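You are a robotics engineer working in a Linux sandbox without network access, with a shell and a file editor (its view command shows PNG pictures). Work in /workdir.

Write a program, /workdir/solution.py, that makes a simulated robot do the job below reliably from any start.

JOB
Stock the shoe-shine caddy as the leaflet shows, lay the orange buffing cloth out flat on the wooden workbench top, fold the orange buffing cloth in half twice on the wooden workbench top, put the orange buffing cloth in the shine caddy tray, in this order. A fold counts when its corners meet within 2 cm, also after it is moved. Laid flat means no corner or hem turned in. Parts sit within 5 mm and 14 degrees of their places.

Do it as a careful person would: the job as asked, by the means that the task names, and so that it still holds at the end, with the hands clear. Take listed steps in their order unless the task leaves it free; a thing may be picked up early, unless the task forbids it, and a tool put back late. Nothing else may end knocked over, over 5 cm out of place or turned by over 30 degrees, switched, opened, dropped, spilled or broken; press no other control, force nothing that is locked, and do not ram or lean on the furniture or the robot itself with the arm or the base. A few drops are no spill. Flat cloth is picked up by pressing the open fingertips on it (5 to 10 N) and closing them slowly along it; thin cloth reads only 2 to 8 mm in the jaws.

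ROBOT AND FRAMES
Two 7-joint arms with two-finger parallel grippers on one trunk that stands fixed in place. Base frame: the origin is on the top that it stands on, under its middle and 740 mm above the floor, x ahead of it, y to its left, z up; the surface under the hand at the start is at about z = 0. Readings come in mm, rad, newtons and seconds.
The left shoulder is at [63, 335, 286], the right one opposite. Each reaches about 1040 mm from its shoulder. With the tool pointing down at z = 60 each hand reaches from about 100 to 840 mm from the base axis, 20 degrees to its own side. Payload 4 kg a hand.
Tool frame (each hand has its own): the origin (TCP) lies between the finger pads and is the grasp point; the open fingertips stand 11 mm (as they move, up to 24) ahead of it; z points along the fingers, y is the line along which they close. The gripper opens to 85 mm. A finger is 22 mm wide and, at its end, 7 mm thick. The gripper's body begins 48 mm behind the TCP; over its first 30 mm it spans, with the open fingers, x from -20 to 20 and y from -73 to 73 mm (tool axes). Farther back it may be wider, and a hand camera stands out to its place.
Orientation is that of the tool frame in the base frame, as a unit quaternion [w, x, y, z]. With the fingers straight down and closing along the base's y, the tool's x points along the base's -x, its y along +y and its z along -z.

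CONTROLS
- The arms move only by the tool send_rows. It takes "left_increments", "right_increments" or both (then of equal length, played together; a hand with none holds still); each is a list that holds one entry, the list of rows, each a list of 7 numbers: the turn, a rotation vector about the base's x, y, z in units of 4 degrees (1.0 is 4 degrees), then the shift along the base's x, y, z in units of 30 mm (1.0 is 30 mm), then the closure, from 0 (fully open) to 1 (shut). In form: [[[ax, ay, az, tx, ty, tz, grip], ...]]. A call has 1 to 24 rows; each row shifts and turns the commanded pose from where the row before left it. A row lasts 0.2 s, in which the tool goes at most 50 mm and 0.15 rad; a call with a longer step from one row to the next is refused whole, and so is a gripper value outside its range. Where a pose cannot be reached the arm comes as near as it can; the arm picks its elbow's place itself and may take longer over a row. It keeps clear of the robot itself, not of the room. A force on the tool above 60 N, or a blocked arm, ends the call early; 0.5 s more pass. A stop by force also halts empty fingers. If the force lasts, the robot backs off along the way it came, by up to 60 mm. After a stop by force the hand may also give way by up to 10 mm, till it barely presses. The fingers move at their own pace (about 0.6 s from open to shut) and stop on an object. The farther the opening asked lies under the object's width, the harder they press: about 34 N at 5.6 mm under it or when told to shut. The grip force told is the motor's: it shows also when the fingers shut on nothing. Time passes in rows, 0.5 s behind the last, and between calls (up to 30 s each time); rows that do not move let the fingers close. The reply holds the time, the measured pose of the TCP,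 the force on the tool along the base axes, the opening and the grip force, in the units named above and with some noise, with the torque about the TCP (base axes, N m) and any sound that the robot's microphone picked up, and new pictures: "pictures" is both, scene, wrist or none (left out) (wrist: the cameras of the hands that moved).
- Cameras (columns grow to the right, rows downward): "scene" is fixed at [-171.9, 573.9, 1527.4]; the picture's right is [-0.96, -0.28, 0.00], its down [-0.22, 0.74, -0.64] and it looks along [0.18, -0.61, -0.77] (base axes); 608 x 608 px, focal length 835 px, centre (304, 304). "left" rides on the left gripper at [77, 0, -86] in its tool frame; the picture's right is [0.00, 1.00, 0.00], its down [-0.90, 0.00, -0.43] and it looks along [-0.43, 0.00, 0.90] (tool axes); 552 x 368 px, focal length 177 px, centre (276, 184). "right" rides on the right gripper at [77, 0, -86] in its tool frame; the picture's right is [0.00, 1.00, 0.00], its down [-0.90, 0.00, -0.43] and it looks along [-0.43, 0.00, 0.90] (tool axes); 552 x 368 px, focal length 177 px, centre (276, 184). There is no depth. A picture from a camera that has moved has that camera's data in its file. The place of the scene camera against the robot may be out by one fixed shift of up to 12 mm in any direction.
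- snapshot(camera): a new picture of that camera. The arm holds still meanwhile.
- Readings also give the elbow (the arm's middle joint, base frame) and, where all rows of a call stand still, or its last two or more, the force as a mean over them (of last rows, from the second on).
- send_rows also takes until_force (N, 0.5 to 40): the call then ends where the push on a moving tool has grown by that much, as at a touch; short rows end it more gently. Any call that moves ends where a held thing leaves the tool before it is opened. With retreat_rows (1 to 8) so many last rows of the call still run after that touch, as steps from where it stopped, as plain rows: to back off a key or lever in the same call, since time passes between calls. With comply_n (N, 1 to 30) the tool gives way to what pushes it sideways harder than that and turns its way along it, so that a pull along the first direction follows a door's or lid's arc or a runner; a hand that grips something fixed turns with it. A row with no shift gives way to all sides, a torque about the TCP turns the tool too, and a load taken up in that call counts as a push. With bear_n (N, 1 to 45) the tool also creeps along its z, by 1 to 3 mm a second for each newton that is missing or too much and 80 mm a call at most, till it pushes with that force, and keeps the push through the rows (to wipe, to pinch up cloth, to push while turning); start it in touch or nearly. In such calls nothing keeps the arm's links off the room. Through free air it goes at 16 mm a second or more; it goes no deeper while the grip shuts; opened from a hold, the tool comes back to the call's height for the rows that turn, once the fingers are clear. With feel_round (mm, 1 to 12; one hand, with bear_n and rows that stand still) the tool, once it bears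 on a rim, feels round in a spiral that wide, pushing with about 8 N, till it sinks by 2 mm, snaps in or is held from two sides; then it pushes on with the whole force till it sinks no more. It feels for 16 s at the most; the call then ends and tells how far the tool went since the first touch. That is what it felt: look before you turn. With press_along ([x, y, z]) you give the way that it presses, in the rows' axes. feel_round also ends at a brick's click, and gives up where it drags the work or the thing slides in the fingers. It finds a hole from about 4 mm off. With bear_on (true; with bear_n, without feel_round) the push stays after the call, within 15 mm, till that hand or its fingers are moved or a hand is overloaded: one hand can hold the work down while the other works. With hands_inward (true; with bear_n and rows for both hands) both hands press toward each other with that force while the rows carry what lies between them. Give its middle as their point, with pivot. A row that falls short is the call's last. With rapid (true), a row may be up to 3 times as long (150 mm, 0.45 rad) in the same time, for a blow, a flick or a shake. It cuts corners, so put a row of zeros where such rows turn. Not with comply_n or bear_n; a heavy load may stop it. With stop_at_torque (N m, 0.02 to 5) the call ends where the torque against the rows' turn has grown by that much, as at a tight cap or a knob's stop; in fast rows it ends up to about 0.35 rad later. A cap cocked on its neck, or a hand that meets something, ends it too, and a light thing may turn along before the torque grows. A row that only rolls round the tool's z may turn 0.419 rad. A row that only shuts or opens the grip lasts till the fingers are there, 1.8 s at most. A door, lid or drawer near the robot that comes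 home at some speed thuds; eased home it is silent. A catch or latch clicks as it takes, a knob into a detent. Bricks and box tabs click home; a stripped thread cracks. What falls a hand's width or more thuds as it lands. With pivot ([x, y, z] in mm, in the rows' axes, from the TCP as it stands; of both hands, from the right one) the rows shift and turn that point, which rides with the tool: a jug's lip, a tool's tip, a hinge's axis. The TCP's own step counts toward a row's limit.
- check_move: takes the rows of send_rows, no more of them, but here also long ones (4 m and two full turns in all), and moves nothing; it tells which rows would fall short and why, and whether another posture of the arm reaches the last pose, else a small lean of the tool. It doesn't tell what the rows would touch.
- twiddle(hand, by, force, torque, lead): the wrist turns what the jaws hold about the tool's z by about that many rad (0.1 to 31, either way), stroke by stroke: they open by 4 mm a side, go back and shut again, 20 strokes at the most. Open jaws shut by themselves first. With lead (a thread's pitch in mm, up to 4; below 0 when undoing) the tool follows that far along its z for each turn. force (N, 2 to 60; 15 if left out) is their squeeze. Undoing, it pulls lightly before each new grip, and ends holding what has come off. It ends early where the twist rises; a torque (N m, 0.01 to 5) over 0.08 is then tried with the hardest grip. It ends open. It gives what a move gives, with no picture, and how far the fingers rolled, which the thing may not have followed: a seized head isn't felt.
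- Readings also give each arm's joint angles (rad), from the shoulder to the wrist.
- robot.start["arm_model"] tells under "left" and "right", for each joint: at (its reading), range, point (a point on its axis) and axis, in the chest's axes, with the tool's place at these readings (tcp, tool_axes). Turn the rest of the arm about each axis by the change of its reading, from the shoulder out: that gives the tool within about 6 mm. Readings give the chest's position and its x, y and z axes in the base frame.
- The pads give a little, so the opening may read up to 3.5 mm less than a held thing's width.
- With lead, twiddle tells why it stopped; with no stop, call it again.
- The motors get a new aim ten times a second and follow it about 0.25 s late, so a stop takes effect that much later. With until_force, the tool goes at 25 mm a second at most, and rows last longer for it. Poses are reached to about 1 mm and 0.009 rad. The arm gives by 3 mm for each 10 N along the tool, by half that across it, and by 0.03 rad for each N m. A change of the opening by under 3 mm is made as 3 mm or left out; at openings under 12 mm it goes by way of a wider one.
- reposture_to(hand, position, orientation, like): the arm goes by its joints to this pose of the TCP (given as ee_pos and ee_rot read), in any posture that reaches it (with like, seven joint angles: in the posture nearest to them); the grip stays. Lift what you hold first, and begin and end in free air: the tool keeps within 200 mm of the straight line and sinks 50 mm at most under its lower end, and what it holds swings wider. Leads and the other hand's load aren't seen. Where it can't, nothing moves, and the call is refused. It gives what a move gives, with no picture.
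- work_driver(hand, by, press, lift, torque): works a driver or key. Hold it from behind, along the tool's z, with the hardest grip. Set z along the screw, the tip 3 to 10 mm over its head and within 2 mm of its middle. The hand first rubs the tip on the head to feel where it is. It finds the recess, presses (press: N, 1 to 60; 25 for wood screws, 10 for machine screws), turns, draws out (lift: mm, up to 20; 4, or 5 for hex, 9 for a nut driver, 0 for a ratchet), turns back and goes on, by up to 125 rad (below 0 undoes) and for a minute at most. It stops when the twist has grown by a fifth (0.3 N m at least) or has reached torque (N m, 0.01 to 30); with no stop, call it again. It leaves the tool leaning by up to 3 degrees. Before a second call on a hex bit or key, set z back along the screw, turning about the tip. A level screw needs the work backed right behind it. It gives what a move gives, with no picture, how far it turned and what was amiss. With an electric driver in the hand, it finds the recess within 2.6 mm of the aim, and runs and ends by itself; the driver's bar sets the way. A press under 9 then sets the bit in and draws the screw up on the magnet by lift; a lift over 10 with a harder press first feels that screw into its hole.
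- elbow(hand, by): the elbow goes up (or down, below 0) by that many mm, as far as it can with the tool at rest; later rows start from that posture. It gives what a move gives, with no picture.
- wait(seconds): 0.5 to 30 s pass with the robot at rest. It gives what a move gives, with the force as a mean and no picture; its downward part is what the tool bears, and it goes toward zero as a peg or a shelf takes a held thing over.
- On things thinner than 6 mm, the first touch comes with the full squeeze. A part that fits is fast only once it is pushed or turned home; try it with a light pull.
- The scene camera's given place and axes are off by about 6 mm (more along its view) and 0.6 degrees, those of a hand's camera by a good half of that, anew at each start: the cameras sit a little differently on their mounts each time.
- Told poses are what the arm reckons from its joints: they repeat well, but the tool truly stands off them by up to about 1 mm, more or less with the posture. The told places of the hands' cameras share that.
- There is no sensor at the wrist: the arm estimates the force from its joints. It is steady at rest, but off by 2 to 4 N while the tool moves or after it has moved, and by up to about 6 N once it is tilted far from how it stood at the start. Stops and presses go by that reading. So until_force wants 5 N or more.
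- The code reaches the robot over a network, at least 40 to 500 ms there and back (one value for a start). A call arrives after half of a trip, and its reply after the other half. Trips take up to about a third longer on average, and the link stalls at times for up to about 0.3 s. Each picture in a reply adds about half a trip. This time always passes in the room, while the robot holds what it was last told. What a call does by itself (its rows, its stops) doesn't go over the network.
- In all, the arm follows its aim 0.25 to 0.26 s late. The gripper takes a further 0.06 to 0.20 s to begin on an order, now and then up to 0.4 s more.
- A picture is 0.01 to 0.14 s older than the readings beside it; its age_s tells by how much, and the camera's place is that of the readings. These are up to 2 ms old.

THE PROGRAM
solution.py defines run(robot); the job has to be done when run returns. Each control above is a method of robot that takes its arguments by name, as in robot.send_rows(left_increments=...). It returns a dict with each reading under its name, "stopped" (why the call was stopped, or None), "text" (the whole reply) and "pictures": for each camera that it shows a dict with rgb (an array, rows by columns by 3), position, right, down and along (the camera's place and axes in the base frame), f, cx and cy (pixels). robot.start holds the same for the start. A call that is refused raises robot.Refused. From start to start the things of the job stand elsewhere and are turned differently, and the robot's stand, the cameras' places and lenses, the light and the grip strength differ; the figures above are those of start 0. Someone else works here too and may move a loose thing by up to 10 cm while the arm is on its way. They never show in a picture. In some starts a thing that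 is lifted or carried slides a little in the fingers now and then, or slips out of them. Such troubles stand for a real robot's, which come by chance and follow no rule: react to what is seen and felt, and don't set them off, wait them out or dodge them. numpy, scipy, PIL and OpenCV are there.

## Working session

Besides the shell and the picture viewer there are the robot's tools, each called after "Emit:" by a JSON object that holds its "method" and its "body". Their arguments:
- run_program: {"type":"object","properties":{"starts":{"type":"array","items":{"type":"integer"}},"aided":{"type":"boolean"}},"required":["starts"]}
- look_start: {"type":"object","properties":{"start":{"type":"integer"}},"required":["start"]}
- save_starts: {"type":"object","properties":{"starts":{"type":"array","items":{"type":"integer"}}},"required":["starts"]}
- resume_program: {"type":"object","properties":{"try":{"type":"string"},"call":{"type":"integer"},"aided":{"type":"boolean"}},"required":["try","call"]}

Start 0 reads:
time_s: 0.0
left_ee_pos: [456.7, -49.8, 361.6]
left_ee_rot: [0.0, 0.0, 1.0, -0.001]
left_contact_force: [0.0, 0.0, 0.0]
left_torque: [0.0, 0.0, 0.0]
left_finger_gap: 85.2
left_grasp_force: 0.2
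left_joint angles: [0.562, 0.641, -0.487, 0.84, 0.284, 1.71, 2.22]
left_elbow: [274.1, 202.0, 625.0]
right_ee_pos: [64.3, -801.2, 293.8]
right_ee_rot: [0.0, 0.0, 1.0, 0.0]
right_contact_force: [0.0, 0.0, 0.0]
right_torque: [0.0, 0.0, 0.0]
right_finger_gap: 85.2
right_grasp_force: 0.1
right_joint angles: [-1.37, 0.405, 0.295, 1.4, -0.117, 1.354, -1.473]
right_elbow: [87.9, -495.1, 672.1]
chest position: [-0.2, 0.1, 285.8]
chest axes: [[1.0, -0.0002, 0.0], [0.0002, 1.0, 0.0], [0.0, 0.0, 1.0]]
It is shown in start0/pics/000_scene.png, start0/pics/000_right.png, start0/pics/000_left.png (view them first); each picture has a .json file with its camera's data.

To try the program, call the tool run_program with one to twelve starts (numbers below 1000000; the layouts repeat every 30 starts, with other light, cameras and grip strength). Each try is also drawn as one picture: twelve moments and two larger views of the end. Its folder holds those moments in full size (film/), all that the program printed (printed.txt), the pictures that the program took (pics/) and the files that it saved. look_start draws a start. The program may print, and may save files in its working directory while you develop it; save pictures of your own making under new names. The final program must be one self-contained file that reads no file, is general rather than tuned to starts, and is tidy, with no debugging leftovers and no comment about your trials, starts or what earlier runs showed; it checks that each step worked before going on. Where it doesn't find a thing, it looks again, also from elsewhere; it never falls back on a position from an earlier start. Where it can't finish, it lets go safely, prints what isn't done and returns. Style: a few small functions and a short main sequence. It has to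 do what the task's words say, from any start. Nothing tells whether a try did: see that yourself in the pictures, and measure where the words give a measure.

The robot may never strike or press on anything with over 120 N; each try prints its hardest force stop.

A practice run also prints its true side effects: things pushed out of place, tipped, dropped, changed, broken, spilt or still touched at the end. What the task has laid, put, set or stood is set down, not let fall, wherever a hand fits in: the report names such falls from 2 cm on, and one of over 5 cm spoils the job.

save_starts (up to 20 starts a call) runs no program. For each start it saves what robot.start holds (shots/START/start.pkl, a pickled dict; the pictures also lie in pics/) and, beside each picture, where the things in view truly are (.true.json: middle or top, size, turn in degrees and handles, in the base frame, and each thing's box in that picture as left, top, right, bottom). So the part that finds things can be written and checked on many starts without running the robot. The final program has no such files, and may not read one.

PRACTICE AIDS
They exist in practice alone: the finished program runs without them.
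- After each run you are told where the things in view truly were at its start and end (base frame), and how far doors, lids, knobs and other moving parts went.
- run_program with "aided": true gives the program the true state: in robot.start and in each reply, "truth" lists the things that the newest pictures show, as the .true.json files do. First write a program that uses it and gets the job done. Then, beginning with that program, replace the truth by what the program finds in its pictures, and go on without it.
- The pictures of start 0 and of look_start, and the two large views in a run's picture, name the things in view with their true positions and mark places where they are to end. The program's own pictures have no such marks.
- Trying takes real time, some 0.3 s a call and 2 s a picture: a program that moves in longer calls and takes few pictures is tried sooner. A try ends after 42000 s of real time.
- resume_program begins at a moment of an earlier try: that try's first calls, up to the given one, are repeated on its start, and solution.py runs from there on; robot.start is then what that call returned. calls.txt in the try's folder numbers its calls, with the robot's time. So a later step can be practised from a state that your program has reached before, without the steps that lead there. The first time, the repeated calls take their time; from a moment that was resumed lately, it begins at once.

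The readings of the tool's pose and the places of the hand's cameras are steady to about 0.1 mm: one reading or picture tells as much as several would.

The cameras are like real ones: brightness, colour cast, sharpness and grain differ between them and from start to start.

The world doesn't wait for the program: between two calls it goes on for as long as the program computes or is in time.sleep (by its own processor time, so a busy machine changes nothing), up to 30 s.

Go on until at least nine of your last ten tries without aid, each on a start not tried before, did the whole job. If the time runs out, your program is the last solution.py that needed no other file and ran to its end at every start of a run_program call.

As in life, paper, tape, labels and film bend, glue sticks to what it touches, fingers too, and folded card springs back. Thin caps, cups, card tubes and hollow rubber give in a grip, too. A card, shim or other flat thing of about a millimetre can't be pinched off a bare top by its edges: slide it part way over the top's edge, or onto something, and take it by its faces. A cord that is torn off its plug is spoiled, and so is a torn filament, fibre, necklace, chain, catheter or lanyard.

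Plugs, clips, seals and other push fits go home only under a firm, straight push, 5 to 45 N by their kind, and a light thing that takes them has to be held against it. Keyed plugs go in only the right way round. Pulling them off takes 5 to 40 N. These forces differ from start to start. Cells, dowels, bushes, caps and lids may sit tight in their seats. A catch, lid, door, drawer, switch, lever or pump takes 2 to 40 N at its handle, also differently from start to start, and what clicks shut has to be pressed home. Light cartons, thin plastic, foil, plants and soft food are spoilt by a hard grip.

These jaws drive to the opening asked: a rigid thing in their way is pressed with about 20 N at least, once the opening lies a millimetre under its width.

```bash
cd /workdir; ls -laR . | head -50; cat start0/pics/*.json; nproc; python3 -c "import cv2, scipy, numpy; print(cv2.__version__, scipy.__version__, numpy.__version__)"; pip list 2>/dev/null
```

```text
.:
total 16
drwxr-xr-x  4 agent agent 4096 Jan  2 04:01 .
drwxr-xr-x 22 root  root  4096 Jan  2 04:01 ..
drwxr-xr-x  2 agent agent 4096 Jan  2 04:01 pics
drwxr-xr-x  3 agent agent 4096 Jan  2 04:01 start0

./pics:
total 8
drwxr-xr-x 2 agent agent 4096 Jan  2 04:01 .
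drwxr-xr-x 4 agent agent 4096 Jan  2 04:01 ..

./start0:
total 12
drwxr-xr-x 3 agent agent 4096 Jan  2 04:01 .
drwxr-xr-x 4 agent agent 4096 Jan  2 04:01 ..
drwxr-xr-x 2 agent agent 4096 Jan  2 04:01 pics

./start0/pics:
total 1120
drwxr-xr-x 2 agent agent   4096 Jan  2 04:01 .
drwxr-xr-x 3 agent agent   4096 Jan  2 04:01 ..
-rw-r--r-- 1 agent agent    192 Jan  1  1970 000_left.json
-rw-r--r-- 1 agent agent 328539 Jan  1  1970 000_left.png
-rw-r--r-- 1 agent agent    190 Jan  1  1970 000_right.json
-rw-r--r-- 1 agent agent 247191 Jan  1  1970 000_right.png
-rw-r--r-- 1 agent agent    196 Jan  1  1970 000_scene.json
-rw-r--r-- 1 agent agent 542190 Jan  1  1970 000_scene.png
{"position": [380.9, -50.0, 448.0], "right": [0.0004, 1.0, -0.0007], "down": [0.902, -0.0001, 0.4317], "along": [0.4317, -0.0008, -0.902], "f": 176.6, "cx": 276.0, "cy": 184.0, "age_s": 0.038}{"position": [-12.6, -800.9, 379.9], "right": [-0.0, 1.0, 0.0012], "down": [0.9022, -0.0005, 0.4312], "along": [0.4312, 0.0012, -0.9022], "f": 176.6, "cx": 276.0, "cy": 184.0, "age_s": 0.04}{"position": [-171.9, 573.9, 1527.4], "right": [-0.9591, -0.2832, 0.0], "down": [-0.2187, 0.7405, -0.6355], "along": [0.18, -0.6094, -0.7721], "f": 835.2, "cx": 304.0, "cy": 304.0, "age_s": 0.041}2
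4.12.0 1.16.1 2.3.5
```

View /workdir/start0/pics/000_scene.png

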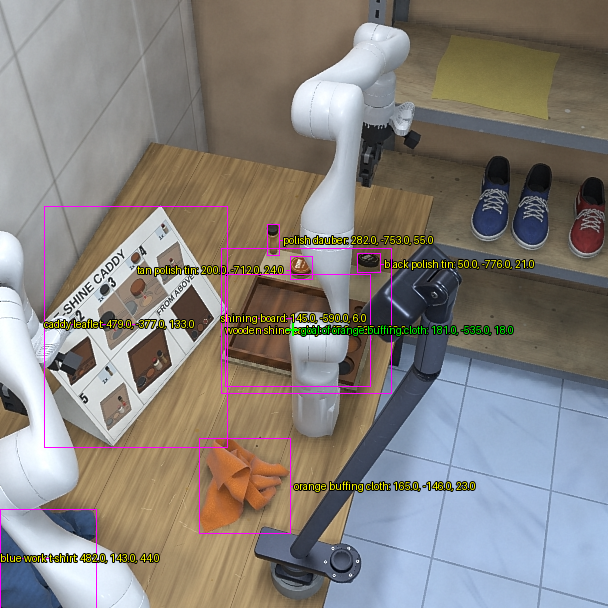

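View /workdir/start0/pics/000_left.png

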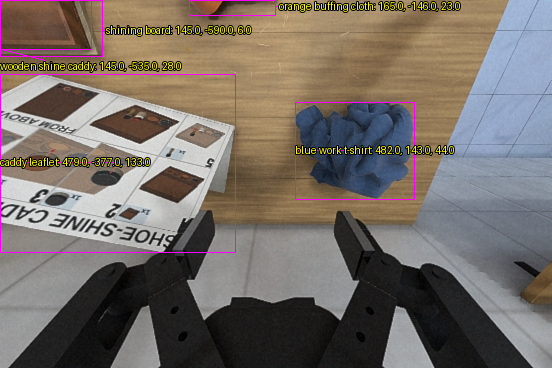

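View /workdir/start0/pics/000_right.png

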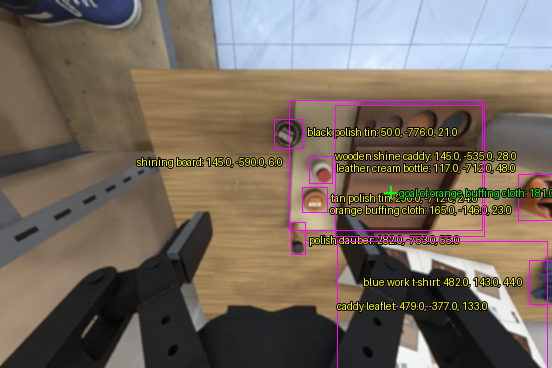

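Emit:
{"method": "save_starts", "body": {"starts": [0,1,2,3,4,5,6,7,8,9,10,11,12,13,14,15,16,17,18,19]}}

```text
shots/0: start.pkl, pics/000_scene.true.json, pics/000_right.true.json, pics/000_left.true.json
shots/1: start.pkl, pics/000_scene.true.json, pics/000_right.true.json, pics/000_left.true.json
shots/2: start.pkl, pics/000_scene.true.json, pics/000_right.true.json, pics/000_left.true.json
shots/3: start.pkl, pics/000_scene.true.json, pics/000_right.true.json, pics/000_left.true.json
shots/4: start.pkl, pics/000_scene.true.json, pics/000_right.true.json, pics/000_left.true.json
shots/5: start.pkl, pics/000_scene.true.json, pics/000_right.true.json, pics/000_left.true.json
shots/6: start.pkl, pics/000_scene.true.json, pics/000_right.true.json, pics/000_left.true.json
shots/7: start.pkl, pics/000_scene.true.json, pics/000_right.true.json, pics/000_left.true.json
shots/8: start.pkl, pics/000_scene.true.json, pics/000_right.true.json, pics/000_left.true.json
shots/9: start.pkl, pics/000_scene.true.json, pics/000_right.true.json, pics/000_left.true.json
start 10: the simulator could not run this start; take another
shots/11: start.pkl, pics/000_scene.true.json, pics/000_right.true.json, pics/000_left.true.json
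shots/12: start.pkl, pics/000_scene.true.json, pics/000_right.true.json, pics/000_left.true.json
shots/13: start.pkl, pics/000_scene.true.json, pics/000_right.true.json, pics/000_left.true.json
shots/14: start.pkl, pics/000_scene.true.json, pics/000_right.true.json, pics/000_left.true.json
shots/15: start.pkl, pics/000_scene.true.json, pics/000_right.true.json, pics/000_left.true.json
shots/16: start.pkl, pics/000_scene.true.json, pics/000_right.true.json, pics/000_left.true.json
shots/17: start.pkl, pics/000_scene.true.json, pics/000_right.true.json, pics/000_left.true.json
shots/18: start.pkl, pics/000_scene.true.json, pics/000_right.true.json, pics/000_left.true.json
shots/19: start.pkl, pics/000_scene.true.json, pics/000_right.true.json, pics/000_left.true.json
```

```bash
cd /workdir; ls shots shots/0 shots/0/pics; cat shots/0/pics/000_scene.true.json; echo; cat shots/0/pics/000_right.true.json; python3 -c "
import pickle
s=pickle.load(open('shots/0/start.pkl','rb'))
for k,v in s.items():
    if k=='pictures':
        for c,p in v.items(): print(c,{a:(b.shape if hasattr(b,'shape') and a=='rgb' else b) for a,b in p.items()})
    else: print(k,':',v)
"
```

```text
shots:
0
1
11
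12
13
14
15
16
17
18
19
2
3
4
5
6
7
8
9

shots/0:
pics
start.pkl

shots/0/pics:
000_left.json
000_left.png
000_left.true.json
000_right.json
000_right.png
000_right.true.json
000_scene.json
000_scene.png
000_scene.true.json
{"time_s": 0.0, "things": [{"name": "black polish tin", "centre": [50.0, -776.0, 21.0], "size": [54.0, 54.0, 24.0], "yaw": -118.0, "tilt": 22, "foot_top_z": [-4.0, 45.0], "box": [357, 253, 380, 272]}, {"name": "tan polish tin", "centre": [200.0, -712.0, 24.0], "size": [54.0, 54.0, 24.0], "yaw": -90.0, "tilt": 0, "foot_top_z": [12.0, 36.0], "box": [290, 256, 312, 279]}, {"name": "leather cream bottle", "centre": [117.0, -712.0, 48.0], "size": [36.0, 36.0, 71.0], "yaw": -90.0, "tilt": 0, "foot_top_z": [12.0, 83.0]}, {"name": "polish dauber", "centre": [282.0, -753.0, 55.0], "size": [28.0, 28.0, 86.0], "yaw": -126.0, "tilt": 0, "foot_top_z": [12.0, 98.0], "box": [267, 224, 279, 255]}, {"name": "orange buffing cloth", "centre": [165.0, -146.0, 23.0], "corners": [[213.0, -50.0, 6.0], [194.0, -26.0, 1.0], [72.0, -190.0, 13.0], [218.0, -210.0, 31.0]], "top_z": 74.0, "own_corners": [[127.0, -121.0, 1.0], [72.0, -190.0, 13.0], [191.0, -102.0, 31.0], [194.0, -26.0, 1.0]], "lies_open": 0.22, "box": [199, 438, 290, 533]}, {"name": "wooden workbench top", "top": [340.0, -340.0, 0.0], "size": [1450.0, 790.0], "yaw": -90.0}, {"name": "shine caddy tray", "top": [181.0, -535.0, 18.0], "size": [210.0, 206.0], "yaw": -90.0}, {"name": "shining board", "centre": [145.0, -590.0, 6.0], "size": [350.0, 310.0, 12.0], "yaw": -90.0, "tilt": 0, "foot_top_z": [0.0, 12.0], "box": [221, 248, 391, 393]}, {"name": "blue work t-shirt", "centre": [482.0, 143.0, 44.0], "corners": [[567.0, 42.0, 2.0], [545.0, 218.0, 61.0], [392.0, 214.0, 3.0], [417.0, -5.0, 7.0]], "top_z": 144.0, "own_corners":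 [[388.0, 135.0, 4.0], [492.0, 161.0, 2.0], [401.0, 14.0, 12.0], [413.0, 202.0, 1.0]], "lies_open": 0.12, "neck": [592.0, 111.0, 4.0], "box": [0, 509, 96, 608]}, {"name": "wooden shine caddy", "centre": [145.0, -535.0, 28.0], "size": [224.0, 292.0, 32.0], "yaw": -90.0, "tilt": 0, "foot_top_z": [12.0, 44.0], "box": [225, 274, 370, 386]}, {"name": "caddy leaflet", "centre": [479.0, -377.0, 133.0], "size": [420.0, 193.0, 265.0], "yaw": -105.0, "tilt": 0, "foot_top_z": [0.0, 265.0], "box": [44, 206, 227, 447]}]}
{"time_s": 0.0, "things": [{"name": "black polish tin", "centre": [50.0, -776.0, 21.0], "size": [54.0, 54.0, 24.0], "yaw": -118.0, "tilt": 22, "foot_top_z": [-4.0, 45.0], "box": [274, 119, 303, 148]}, {"name": "tan polish tin", "centre": [200.0, -712.0, 24.0], "size": [54.0, 54.0, 24.0], "yaw": -90.0, "tilt": 0, "foot_top_z": [12.0, 36.0], "box": [302, 187, 327, 212]}, {"name": "leather cream bottle", "centre": [117.0, -712.0, 48.0], "size": [36.0, 36.0, 71.0], "yaw": -90.0, "tilt": 0, "foot_top_z": [12.0, 83.0], "box": [309, 156, 332, 183]}, {"name": "polish dauber", "centre": [282.0, -753.0, 55.0], "size": [28.0, 28.0, 86.0], "yaw": -126.0, "tilt": 0, "foot_top_z": [12.0, 98.0], "box": [291, 222, 305, 254]}, {"name": "orange buffing cloth", "centre": [165.0, -146.0, 23.0], "corners": [[213.0, -50.0, 6.0], [194.0, -26.0, 1.0], [72.0, -190.0, 13.0], [218.0, -210.0, 31.0]], "top_z": 74.0, "own_corners": [[127.0, -121.0, 1.0], [72.0, -190.0, 13.0], [191.0, -102.0, 31.0], [194.0, -26.0, 1.0]], "lies_open": 0.22, "box": [518, 174, 552, 220]}, {"name": "wooden workbench top", "top": [340.0, -340.0, 0.0], "size": [1450.0, 790.0], "yaw": -90.0}, {"name": "shine caddy tray", "top": [181.0, -535.0, 18.0], "size": [210.0, 206.0], "yaw": -90.0}, {"name": "shining board", "centre":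 [145.0, -590.0, 6.0], "size": [350.0, 310.0, 12.0], "yaw": -90.0, "tilt": 0, "foot_top_z": [0.0, 12.0], "box": [289, 100, 482, 230]}, {"name": "blue work t-shirt", "centre": [482.0, 143.0, 44.0], "corners": [[567.0, 42.0, 2.0], [545.0, 218.0, 61.0], [392.0, 214.0, 3.0], [417.0, -5.0, 7.0]], "top_z": 144.0, "own_corners": [[388.0, 135.0, 4.0], [492.0, 161.0, 2.0], [401.0, 14.0, 12.0], [413.0, 202.0, 1.0]], "lies_open": 0.12, "neck": [592.0, 111.0, 4.0], "box": [529, 260, 552, 304]}, {"name": "wooden shine caddy", "centre": [145.0, -535.0, 28.0], "size": [224.0, 292.0, 32.0], "yaw": -90.0, "tilt": 0, "foot_top_z": [12.0, 44.0], "box": [335, 105, 484, 236]}, {"name": "caddy leaflet", "centre": [479.0, -377.0, 133.0], "size": [420.0, 193.0, 265.0], "yaw": -105.0, "tilt": 0, "foot_top_z": [0.0, 265.0], "box": [337, 241, 547, 368]}]}stopped : None
text : time_s: 0.0
left_ee_pos: [456.7, -49.8, 361.6]
left_ee_rot: [0.0, 0.0, 1.0, -0.001]
left_contact_force: [0.0, 0.0, 0.0]
left_torque: [0.0, 0.0, 0.0]
left_finger_gap: 85.2
left_grasp_force: 0.2
left_joint angles: [0.562, 0.641, -0.487, 0.84, 0.284, 1.71, 2.22]
left_elbow: [274.1, 202.0, 625.0]
right_ee_pos: [64.3, -801.2, 293.8]
right_ee_rot: [0.0, 0.0, 1.0, 0.0]
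right_contact_force: [0.0, 0.0, 0.0]
right_torque: [0.0, 0.0, 0.0]
right_finger_gap: 85.2
right_grasp_force: 0.1
right_joint angles: [-1.37, 0.405, 0.295, 1.4, -0.117, 1.354, -1.473]
right_elbow: [87.9, -495.1, 672.1]
chest position: [-0.2, 0.1, 285.8]
chest axes: [[1.0, -0.0002, 0.0], [0.0002, 1.0, 0.0], [0.0, 0.0, 1.0]]
time_s : 0.0
left_ee_pos : [456.7, -49.8, 361.6]
left_ee_rot : [0.0, 0.0, 1.0, -0.001]
left_contact_force : [0.0, 0.0, 0.0]
left_torque : [0.0, 0.0, 0.0]
left_finger_gap : 85.2
left_grasp_force : 0.2
left_joint angles : [0.562, 0.641, -0.487, 0.84, 0.284, 1.71, 2.22]
left_elbow : [274.1, 202.0, 625.0]
right_ee_pos : [64.3, -801.2, 293.8]
right_ee_rot : [0.0, 0.0, 1.0, 0.0]
right_contact_force : [0.0, 0.0, 0.0]
right_torque : [0.0, 0.0, 0.0]
right_finger_gap : 85.2
right_grasp_force : 0.1
right_joint angles : [-1.37, 0.405, 0.295, 1.4, -0.117, 1.354, -1.473]
right_elbow : [87.9, -495.1, 672.1]
chest position : [-0.2, 0.1, 285.8]
chest axes : [[1.0, -0.0002, 0.0], [0.0002, 1.0, 0.0], [0.0, 0.0, 1.0]]
scene {'position': array([-171.9,  573.9, 1527.4]), 'right': array([-0.9591, -0.2832,  0.    ]), 'down': array([-0.2187,  0.7405, -0.6355]), 'along': array([ 0.18  , -0.6094, -0.7721]), 'f': 835.2, 'cx': 304.0, 'cy': 304.0, 'age_s': 0.041, 'rgb': (608, 608, 3)}
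right {'position': array([ -12.6, -800.9,  379.9]), 'right': array([-0.    ,  1.    ,  0.0012]), 'down': array([ 9.022e-01, -5.000e-04,  4.312e-01]), 'along': array([ 0.4312,  0.0012, -0.9022]), 'f': 176.6, 'cx': 276.0, 'cy': 184.0, 'age_s': 0.04, 'rgb': (368, 552, 3)}
left {'position': array([380.9, -50. , 448. ]), 'right': array([ 4.e-04,  1.e+00, -7.e-04]), 'down': array([ 9.020e-01, -1.000e-04,  4.317e-01]), 'along': array([ 4.317e-01, -8.000e-04, -9.020e-01]), 'f': 176.6, 'cx': 276.0, 'cy': 184.0, 'age_s': 0.038, 'rgb': (368, 552, 3)}
arm_model : {'left': {'at': [0.56235, 0.64088, -0.48625, 0.8402, 0.28536, 1.7113, 2.22058], 'range': [[-3.05433, 3.05433], [-2.19911, 2.19911], [-3.05433, 3.05433], [0.03491, 2.53073], [-3.05433, 3.05433], [-2.04204, 2.04204], [-3.05433, 3.05433]], 'point': [[60.0, 330.0, -128.3], [62.9, 334.5, 0.0], [172.7, 272.9, 168.7], [274.1, 202.3, 339.1], [393.8, 34.5, 370.3], [457.0, -49.2, 385.3], [456.9, -49.5, 217.8]], 'axis': [[0.0, 0.0, -1.0], [0.5332, 0.846, 0.0], [0.5058, -0.3188, 0.8016], [0.7883, 0.5482, -0.2794], [0.5985, -0.7886, 0.1413], [0.7966, 0.6045, -0.0007], [0.0002, -0.0015, -1.0]], 'slides': [False, False, False, False, False, False, False], 'tcp': [457.0, -49.7, 75.8], 'tool_axes': [[-1.0, 0.0006, -0.0002], [0.0006, 1.0, -0.0015], [0.0002, -0.0015, -1.0]]}, 'right': {'at': [-1.37061, 0.40509, 0.29496, 1.40028, -0.11746, 1.35385, -1.47306], 'range': [[-3.05433, 3.05433], [-2.19911, 2.19911], [-3.05433, 3.05433], [0.03491, 2.53073], [-3.05433, 3.05433], [-2.04204, 2.04204], [-3.05433, 3.05433]], 'point': [[60.0, -330.0, -128.3], [54.7, -331.1, 0.0], [65.0, -413.6, 193.4], [87.8, -495.3, 386.0], [74.2, -698.3, 340.4], [64.3, -801.3, 317.5], [64.5, -801.2, 150.1]], 'axis': [[0.0, 0.0, 1.0], [0.98, 0.1988, 0.0], [-0.0783, 0.3862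, -0.9191], [0.9908, -0.0717, -0.1146], [0.0952, 0.9718, 0.2155], [0.9952, -0.0975, -0.0001], [0.0001, -0.0004, 1.0]], 'slides': [False, False, False, False, False, False, False], 'tcp': [64.5, -801.2, 8.0], 'tool_axes': [[-1.0, 0.0, 0.0001], [0.0, 1.0, 0.0004], [-0.0001, 0.0004, -1.0]]}}
```

Emit:
{"method": "save_starts", "body": {"starts": [20,21,22,23,24,25,26,27,28,29,40]}}

```text
shots/20: start.pkl, pics/000_scene.true.json, pics/000_right.true.json, pics/000_left.true.json
shots/21: start.pkl, pics/000_scene.true.json, pics/000_right.true.json, pics/000_left.true.json
shots/22: start.pkl, pics/000_scene.true.json, pics/000_right.true.json, pics/000_left.true.json
shots/23: start.pkl, pics/000_scene.true.json, pics/000_right.true.json, pics/000_left.true.json
shots/24: start.pkl, pics/000_scene.true.json, pics/000_right.true.json, pics/000_left.true.json
shots/25: start.pkl, pics/000_scene.true.json, pics/000_right.true.json, pics/000_left.true.json
shots/26: start.pkl, pics/000_scene.true.json, pics/000_right.true.json, pics/000_left.true.json
shots/27: start.pkl, pics/000_scene.true.json, pics/000_right.true.json, pics/000_left.true.json
shots/28: start.pkl, pics/000_scene.true.json, pics/000_right.true.json, pics/000_left.true.json
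shots/29: start.pkl, pics/000_scene.true.json, pics/000_right.true.json, pics/000_left.true.json
shots/40: start.pkl, pics/000_scene.true.json, pics/000_right.true.json, pics/000_left.true.json
```

```bash
cd /workdir; mkdir -p dev view; cat > dev/montage.py <<'E'
import pickle,glob,numpy as np,cv2,json,os
ss=sorted(int(d) for d in os.listdir('shots'))
for k in range(0,len(ss),6):
    ims=[]
    for s in ss[k:k+6]:
        st=pickle.load(open(f'shots/{s}/start.pkl','rb'))
        im=st['pictures']['scene']['rgb'][:,:,::-1].copy()
        cv2.putText(im,str(s),(10,30),0,1,(0,0,255),2)
        ims.append(im)
    while len(ims)<6: ims.append(ims[0]*0)
    cv2.imwrite(f'view/m{k//6}.jpg',np.vstack([np.hstack(ims[:3]),np.hstack(ims[3:])]),[1,92])
for s in ss:
    st=pickle.load(open(f'shots/{s}/start.pkl','rb'))
    T={}
    for f in glob.glob(f'shots/{s}/pics/*.true.json'):
        for t in json.load(open(f))['things']: T[t['name']]=t
    print('---',s,st['left_ee_pos'],st['right_ee_pos'],st['pictures']['scene']['position'],st['pictures']['scene']['f'],st['pictures']['right']['f'])
    if s<3 or 1:
      print('; '.join(f"{n}:{[int(v) for v in t.get('centre',t.get('top'))]} y{int(t.get('yaw',0))}"+(f" t{t['tilt']}" if t.get('tilt') else '') for n,t in T.items()).replace('polish ','').replace('wooden ','').replace('leather cream ','').replace('orange buffing ','').replace(', ',','))
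E
python3 dev/montage.py
```

```text
--- 0 [456.7, -49.8, 361.6] [64.3, -801.2, 293.8] [-171.9  573.9 1527.4] 835.2 176.6
black tin:[50,-776,21] y-118 t22; tan tin:[200,-712,24] y-90; bottle:[117,-712,48] y-90; dauber:[282,-753,55] y-126; cloth:[165,-146,23] y0; workbench top:[340,-340,0] y-90; shine caddy tray:[181,-535,18] y-90; shining board:[145,-590,6] y-90; blue work t-shirt:[482,143,44] y0; shine caddy:[145,-535,28] y-90; caddy leaflet:[479,-377,133] y-105
--- 1 [372.5, -55.1, 253.4] [389.2, -491.9, 314.5] [ -311.6 -1243.5   449.4] 527.8 176.6
black tin:[8,-728,24] y-45; tan tin:[93,-728,24] y13; bottle:[110,-807,36] y30; dauber:[343,-722,13] y95 t86; cloth:[244,-180,19] y0; workbench top:[340,-340,0] y-90; shine caddy tray:[181,-535,18] y-90; caddy leaflet:[500,-375,133] y-94; blue work t-shirt:[482,143,44] y0; shine caddy:[145,-535,28] y-90; shining board:[145,-590,6] y-90
--- 2 [538.6, -72.9, 326.1] [408.2, -564.2, 360.5] [  641.6 -1372.5   397.4] 524.9 176.6
black tin:[435,-764,24] y-63; tan tin:[516,-690,24] y-40; bottle:[631,-751,18] y-137 t90; dauber:[668,-535,13] y-27 t86; cloth:[213,-203,18] y0; workbench top:[410,-283,0] y-45; shine caddy tray:[436,-533,18] y-45; caddy leaflet:[514,-210,133] y-30; shine caddy:[410,-558,28] y-45; shining board:[449,-597,6] y-45
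--- 3 [454.0, -73.4, 361.4] [464.3, -592.5, 257.2] [ -501.5 -1067.5   573.5] 835.2 176.6
black tin:[13,-775,21] y-149 t23; tan tin:[138,-784,19] y-27 t17; bottle:[117,-712,48] y-90; dauber:[232,-752,55] y76; cloth:[254,-198,18] y0; workbench top:[340,-340,0] y-90; shine caddy tray:[181,-535,18] y-90; caddy leaflet:[442,-398,133] y-90; blue work t-shirt:[482,143,44] y0; shine caddy:[145,-535,28] y-90; shining board:[145,-590,6] y-90
--- 4 [457.2, -49.4, 361.2] [61.8, -676.4, 354.2] [ -338.8 -1215.6   485.3] 529.7 176.6
black tin:[-7,-734,24] y-136; tan tin:[171,-735,24] y16; bottle:[101,-732,48] y78; dauber:[260,-726,55] y-9; cloth:[218,-194,19] y0; workbench top:[340,-340,0] y-90; shine caddy tray:[181,-535,18] y-90; shining board:[145,-590,6] y-90; shine caddy:[145,-535,28] y-90; blue work t-shirt:[482,143,44] y0; caddy leaflet:[487,-371,133] y-102
--- 5 [542.2, -37.6, 292.0] [418.2, -533.0, 320.3] [ -226.  -1308.4   509.4] 511.3 176.6
black tin:[-2,-763,24] y-179; tan tin:[172,-764,24] y-26; bottle:[78,-786,36] y-23; dauber:[293,-745,55] y-73; cloth:[203,-126,20] y0; workbench top:[340,-340,0] y-90; shine caddy tray:[181,-535,18] y-90; caddy leaflet:[492,-365,133] y-79; blue work t-shirt:[482,143,44] y0; shine caddy:[145,-535,28] y-90; shining board:[145,-590,6] y-90
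--- 6 [372.7, -52.6, 342.1] [415.5, -620.1, 341.1] [  521.3 -1365.4   529.6] 638.7 176.6
black tin:[494,-815,21] y24 t22; tan tin:[602,-718,19] y-134 t17; bottle:[545,-688,48] y-138; dauber:[649,-617,55] y86; cloth:[173,-191,18] y0; workbench top:[410,-283,0] y-45; shine caddy tray:[436,-533,18] y-45; shine caddy:[410,-559,28] y-45; shining board:[449,-598,6] y-45; caddy leaflet:[523,-228,133] y-41; blue work t-shirt:[169,159,44] y0
--- 7 [460.0, -10.1, 361.2] [457.1, -501.6, 353.8] [ -154.1 -1294.4   494.1] 503.8 176.6
black tin:[52,-732,24] y-83; tan tin:[125,-794,12] y-97; bottle:[158,-720,48] y-101; dauber:[285,-720,55] y178; cloth:[229,-167,20] y0; workbench top:[340,-340,0] y-90; shine caddy tray:[181,-535,18] y-90; caddy leaflet:[457,-445,133] y-93; blue work t-shirt:[482,143,44] y0
--- 8 [372.4, -50.6, 270.1] [430.6, -597.8, 297.7] [ -385.1 -1160.9   548.8] 600.6 176.6
black tin:[5,-698,24] y142; tan tin:[98,-798,12] y63; bottle:[93,-717,48] y1; dauber:[231,-811,13] y-1 t86; cloth:[208,-179,20] y0; workbench top:[340,-340,0] y-90; shine caddy tray:[181,-535,18] y-90; caddy leaflet:[429,-290,133] y-90; blue work t-shirt:[482,143,44] y0; shine caddy:[145,-535,28] y-90; shining board:[145,-590,6] y-90
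--- 9 [541.1, -48.6, 288.2] [64.5, -801.4, 288.8] [ -177.6 -1308.1   460.8] 500.4 176.6
black tin:[36,-776,21] y72 t22; tan tin:[112,-725,24] y175; bottle:[215,-791,36] y-152; dauber:[221,-690,55] y-12; cloth:[212,-175,21] y0; workbench top:[340,-340,0] y-90; shine caddy tray:[181,-535,18] y-90; blue work t-shirt:[482,143,44] y0; shining board:[145,-590,6] y-90; shine caddy:[145,-535,28] y-90; caddy leaflet:[494,-399,133] y-85
--- 11 [369.4, -71.6, 336.9] [455.1, -526.6, 275.1] [ -177.9 -1267.7   490.4] 498.3 176.6
black tin:[46,-776,21] y-132 t22; tan tin:[220,-779,20] y137 t20; bottle:[117,-712,48] y-90; dauber:[209,-682,55] y-142; cloth:[231,-113,19] y0; workbench top:[340,-340,0] y-90; shine caddy tray:[181,-535,18] y-90; caddy leaflet:[441,-433,133] y-89; blue work t-shirt:[482,143,44] y0; shine caddy:[145,-535,28] y-90; shining board:[145,-590,6] y-90
--- 12 [458.8, -33.0, 360.7] [209.7, -781.7, 291.9] [  445.4 -1387.8   497.2] 633.8 176.6
black tin:[459,-760,24] y-45; tan tin:[552,-648,24] y9; bottle:[560,-793,36] y-106; dauber:[691,-554,13] y-67 t86; cloth:[216,-225,23] y0; workbench top:[410,-283,0] y-45; shine caddy tray:[436,-533,18] y-45; caddy leaflet:[441,-165,133] y-46; shine caddy:[410,-559,28] y-45; shining board:[449,-598,6] y-45
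--- 13 [459.6, -2.4, 361.1] [62.1, -676.7, 341.3] [ -505.5 -1068.8   577.3] 753.4 176.6
black tin:[-7,-694,24] y161; tan tin:[200,-712,24] y-90; bottle:[135,-785,36] y-176; dauber:[261,-750,55] y-116; cloth:[148,-151,22] y0; workbench top:[340,-340,0] y-90; shine caddy tray:[181,-535,18] y-90; blue work t-shirt:[482,143,44] y0; shining board:[145,-590,6] y-90; shine caddy:[145,-535,28] y-90; caddy leaflet:[461,-346,133] y-93
--- 14 [543.6, -0.3, 282.5] [424.4, -538.2, 322.7] [-1379.7  1686.9  1336.3] 835.2 176.6
black tin:[37,-775,21] y145 t22; tan tin:[148,-704,24] y-91; bottle:[178,-834,18] y-179 t90; dauber:[269,-810,13] y177 t86; cloth:[194,-175,22] y0; workbench top:[340,-340,0] y-90; blue work t-shirt:[482,143,44] y0; caddy leaflet:[494,-370,133] y-85; shine caddy:[145,-535,28] y-90; shining board:[145,-590,6] y-90
--- 15 [459.9, -8.2, 361.3] [64.5, -800.0, 272.9] [ -354.6 -1205.3   391.3] 669.2 176.6
black tin:[68,-743,24] y48; tan tin:[200,-712,24] y-90; bottle:[169,-784,36] y27; dauber:[270,-712,55] y-90; cloth:[143,-162,21] y0; workbench top:[340,-340,0] y-90; shine caddy tray:[181,-535,18] y-90; shining board:[145,-590,6] y-90; blue work t-shirt:[482,143,44] y0; shine caddy:[145,-535,28] y-90; caddy leaflet:[444,-335,133] y-86
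--- 16 [458.9, -23.1, 360.7] [61.7, -676.4, 348.6] [ -844.9 -1243.    597.6] 835.2 176.6
black tin:[5,-728,24] y28; tan tin:[222,-789,18] y-169 t15; bottle:[140,-740,48] y37; dauber:[343,-697,13] y70 t86; cloth:[180,-225,17] y0; workbench top:[340,-340,0] y-90; shine caddy tray:[181,-535,18] y-90; blue work t-shirt:[482,143,44] y0; shining board:[145,-590,6] y-90; shine caddy:[145,-535,28] y-90; caddy leaflet:[458,-356,133] y-102
--- 17 [374.6, -36.6, 270.3] [64.3, -801.3, 289.5] [ -464.8 -1120.3   467.3] 729.3 176.6
black tin:[16,-763,24] y69; tan tin:[176,-726,24] y-78; bottle:[206,-790,36] y85; dauber:[276,-687,55] y-23; cloth:[196,-159,20] y0; workbench top:[340,-340,0] y-90; shine caddy tray:[181,-535,18] y-90; blue work t-shirt:[482,143,44] y0; caddy leaflet:[465,-317,133] y-99; shining board:[145,-590,6] y-90; shine caddy:[145,-535,28] y-90
--- 18 [372.1, -58.6, 342.5] [443.8, -546.4, 344.1] [-632.9 -959.7  477.4] 752.0 176.6
black tin:[-20,-729,21] y-40 t23; tan tin:[163,-695,24] y-104; bottle:[128,-834,18] y0 t90; dauber:[270,-712,55] y-90; cloth:[185,-99,23] y0; workbench top:[340,-340,0] y-90; shine caddy tray:[181,-535,18] y-90; caddy leaflet:[471,-348,133] y-101; blue work t-shirt:[482,143,44] y0; shine caddy:[145,-535,28] y-90
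--- 19 [459.5, -19.7, 361.1] [62.2, -676.6, 332.7] [-1140.7  1355.9   609.4] 835.2 176.6
black tin:[31,-778,20] y160 t20; tan tin:[200,-712,24] y-90; bottle:[135,-814,18] y-178 t90; dauber:[287,-758,55] y102; cloth:[151,-139,23] y0; workbench top:[340,-340,0] y-90; shine caddy tray:[181,-535,18] y-90; shining board:[145,-590,6] y-90; shine caddy:[145,-535,28] y-90; blue work t-shirt:[482,143,44] y0; caddy leaflet:[458,-284,133] y-88
--- 20 [451.0, -87.1, 257.4] [494.4, -553.1, 285.4] [-747.2  466.8  446.1] 611.6 176.6
black tin:[-5,-778,20] y65 t20; tan tin:[221,-803,12] y92; bottle:[83,-828,18] y-178 t90; dauber:[289,-758,55] y-20; cloth:[151,-175,18] y0; workbench top:[340,-340,0] y-90; caddy leaflet:[477,-379,133] y-73; blue work t-shirt:[482,143,44] y0; shine caddy:[145,-535,28] y-90; shining board:[145,-590,6] y-90
--- 21 [450.6, -91.5, 278.2] [432.1, -492.2, 255.1] [ -827.  -1281.6   457.7] 835.2 176.6
black tin:[24,-713,24] y-113; tan tin:[155,-806,12] y-138; bottle:[131,-726,48] y-124; dauber:[266,-763,55] y104; cloth:[173,-132,22] y0; workbench top:[340,-340,0] y-90; shine caddy tray:[181,-535,18] y-90; caddy leaflet:[470,-405,133] y-94; blue work t-shirt:[482,143,44] y0; shine caddy:[145,-535,28] y-90; shining board:[145,-590,6] y-90
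--- 22 [458.6, -27.3, 361.2] [405.9, -478.2, 316.8] [  598.1 -1391.4   475.3] 546.5 176.6
black tin:[448,-778,24] y-119; tan tin:[599,-757,12] y-88; bottle:[584,-638,48] y113; dauber:[651,-592,55] y32; cloth:[240,-199,20] y0; workbench top:[410,-283,0] y-45; shine caddy tray:[436,-533,18] y-45; shine caddy:[410,-558,28] y-45; caddy leaflet:[437,-163,133] y-50; shining board:[449,-597,6] y-45
--- 23 [538.7, -71.2, 329.1] [62.0, -676.3, 360.6] [ -370.5 -1238.3   444.4] 624.4 176.6
black tin:[24,-762,24] y-157; tan tin:[201,-781,19] y30 t18; bottle:[147,-707,48] y-15; dauber:[17,-689,55] y66; cloth:[244,-181,21] y0; workbench top:[340,-340,0] y-90; shine caddy tray:[181,-535,18] y-90; blue work t-shirt:[482,143,44] y0; shining board:[145,-590,6] y-90; shine caddy:[145,-535,28] y-90; caddy leaflet:[452,-405,133] y-92
--- 24 [456.9, -55.1, 361.5] [449.5, -602.6, 282.4] [  516.9 -1382.1   509.1] 640.0 176.6
black tin:[497,-811,21] y-48 t22; tan tin:[581,-752,12] y31; bottle:[569,-624,48] y-92; dauber:[644,-629,55] y-121; cloth:[237,-191,21] y0; workbench top:[410,-283,0] y-45; shine caddy tray:[436,-533,18] y-45; shine caddy:[410,-559,28] y-45; shining board:[449,-598,6] y-45; caddy leaflet:[472,-170,133] y-47
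--- 25 [459.5, -12.6, 361.4] [461.0, -486.3, 263.3] [ -473.3 -1215.    438. ] 743.2 176.6
black tin:[6,-742,24] y-132; tan tin:[199,-793,12] y170; bottle:[111,-835,18] y177 t90; dauber:[345,-731,13] y-96 t86; cloth:[136,-159,20] y0; workbench top:[340,-340,0] y-90; shine caddy tray:[181,-535,18] y-90; caddy leaflet:[485,-408,133] y-85; blue work t-shirt:[482,143,44] y0; shine caddy:[145,-535,28] y-90; shining board:[145,-590,6] y-90
--- 26 [373.4, -45.9, 340.9] [447.6, -487.1, 313.0] [-740.8  453.4  482.2] 632.6 176.6
black tin:[11,-748,24] y-19; tan tin:[209,-782,19] y-93 t18; bottle:[136,-829,18] y179 t90; dauber:[284,-700,55] y-166; cloth:[150,-144,18] y0; workbench top:[340,-340,0] y-90; shine caddy tray:[181,-535,18] y-90; caddy leaflet:[430,-253,133] y-93; blue work t-shirt:[482,143,44] y0; shine caddy:[145,-535,28] y-90; shining board:[145,-590,6] y-90
--- 27 [458.1, -39.2, 361.4] [390.4, -490.5, 308.9] [ -460.2 -1129.    568.4] 735.4 176.6
black tin:[-2,-736,24] y-70; tan tin:[134,-718,24] y150; bottle:[172,-801,36] y117; dauber:[283,-698,55] y170; cloth:[220,-148,20] y0; workbench top:[340,-340,0] y-90; shine caddy tray:[181,-535,18] y-90; caddy leaflet:[433,-347,133] y-91; blue work t-shirt:[482,143,44] y0; shine caddy:[145,-535,28] y-90; shining board:[145,-590,6] y-90
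--- 28 [460.0, -6.7, 361.2] [386.4, -434.8, 358.9] [276.2 541.1 367.8] 672.4 176.6
black tin:[35,-755,24] y-109; tan tin:[200,-712,24] y-90; bottle:[108,-720,48] y73; dauber:[267,-739,55] y-96; cloth:[239,-151,21] y0; workbench top:[340,-340,0] y-90; shine caddy tray:[181,-535,18] y-90; caddy leaflet:[482,-423,133] y-108; blue work t-shirt:[482,143,44] y0; shine caddy:[145,-535,28] y-90
--- 29 [459.0, -24.7, 361.1] [209.6, -781.5, 290.2] [  343.7 -1440.6   375.7] 734.0 176.6
black tin:[456,-797,24] y-75; tan tin:[582,-745,18] y-108 t15; bottle:[613,-660,48] y-159; dauber:[610,-571,55] y130; cloth:[213,-196,21] y0; workbench top:[410,-283,0] y-45; shine caddy tray:[436,-533,18] y-45; caddy leaflet:[520,-208,133] y-60; shine caddy:[410,-558,28] y-45; shining board:[449,-597,6] y-45
--- 40 [540.2, -57.0, 331.2] [62.3, -676.3, 332.3] [ -516.4 -1124.3   531.8] 776.2 176.6
black tin:[4,-754,24] y-16; tan tin:[135,-725,24] y140; bottle:[142,-799,36] y75; dauber:[247,-808,13] y179 t86; cloth:[161,-175,21] y0; workbench top:[340,-340,0] y-90; shine caddy tray:[181,-535,18] y-90; shining board:[145,-590,6] y-90; shine caddy:[145,-535,28] y-90; blue work t-shirt:[482,143,44] y0; caddy leaflet:[504,-382,133] y-105
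```

View /workdir/view/m0.jpg

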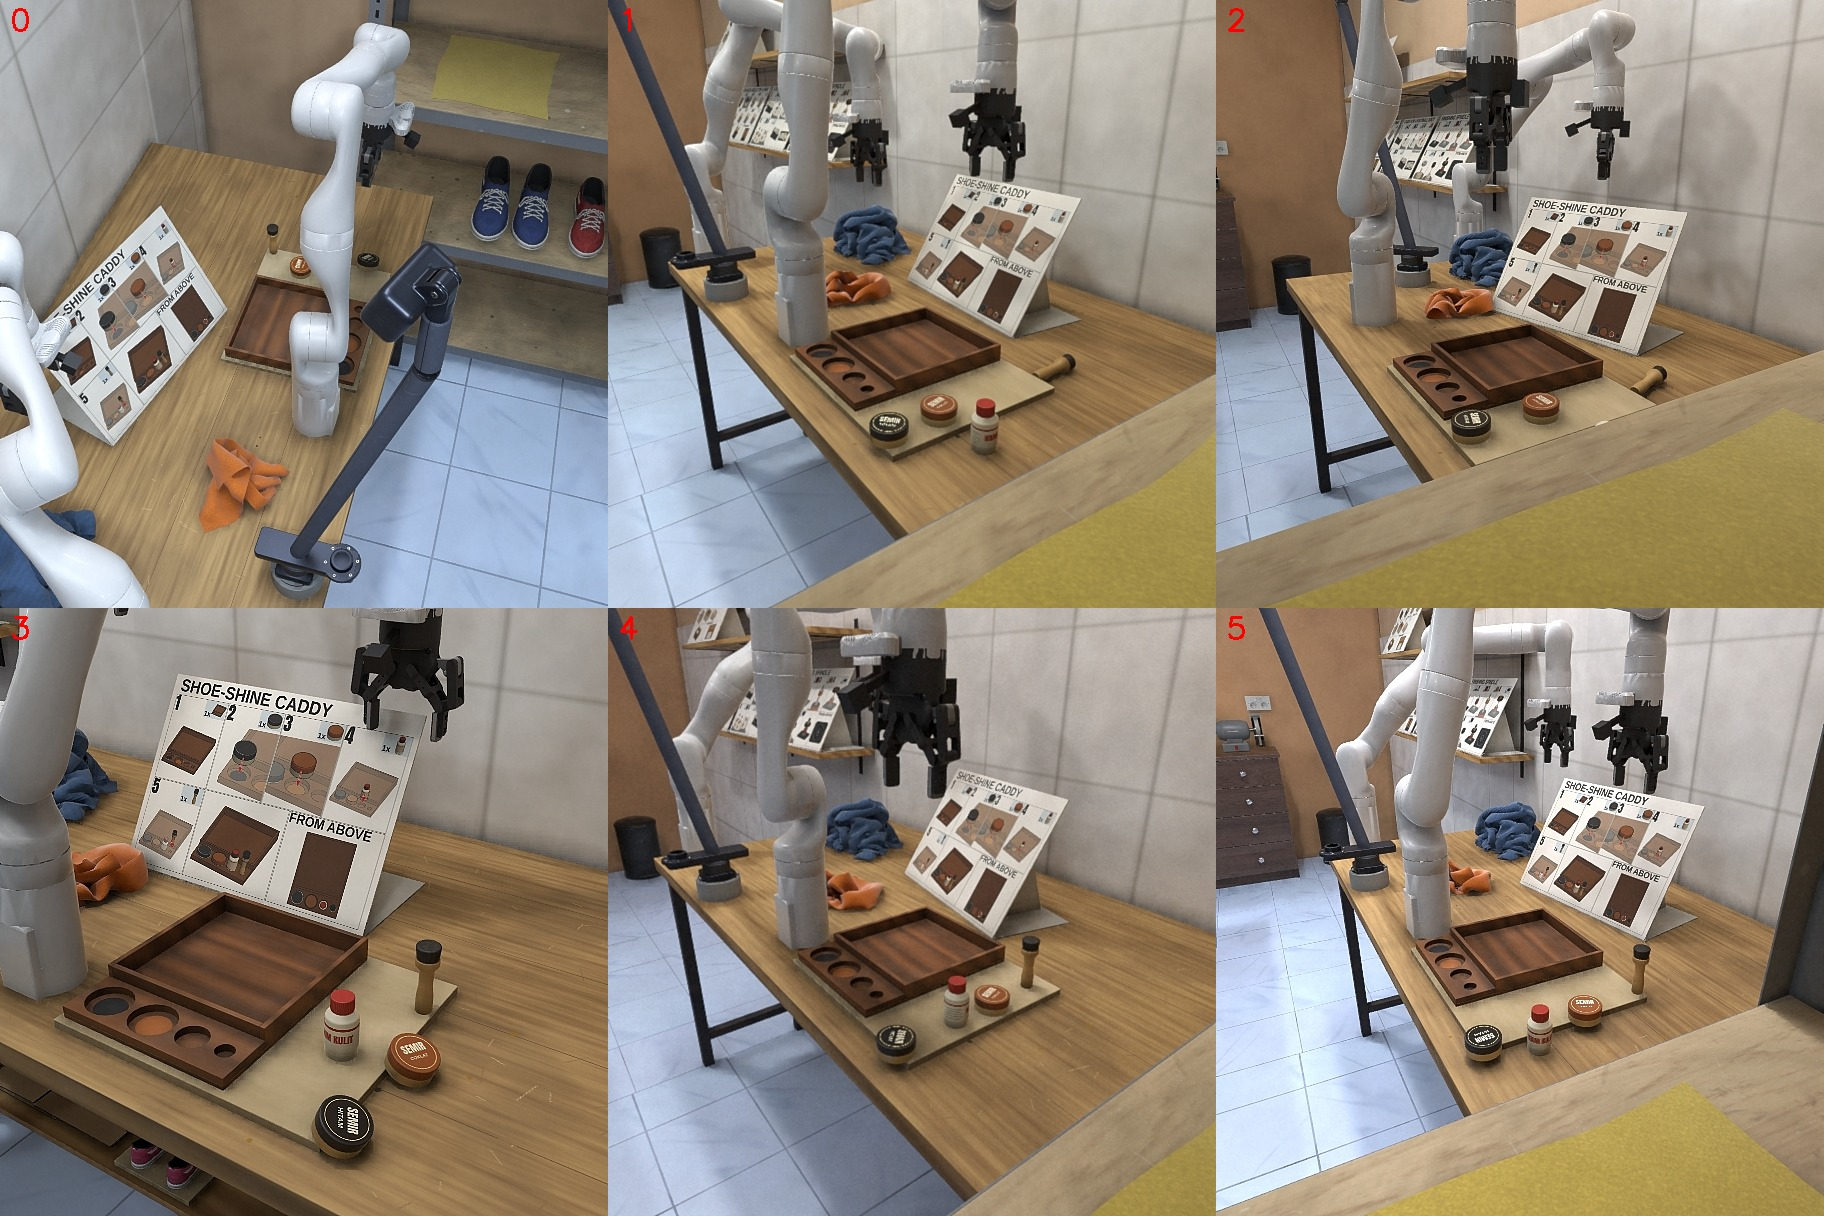

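```bash
cd /workdir; python3 -c "
import pickle,cv2
st=pickle.load(open('shots/3/start.pkl','rb'))
im=st['pictures']['scene']['rgb'][:,:,::-1]
cv2.imwrite('view/a.jpg',cv2.resize(im[50:560,30:480],None,fx=2.8,fy=2.8,interpolation=cv2.INTER_CUBIC))
"
```

```text
(no output)
```

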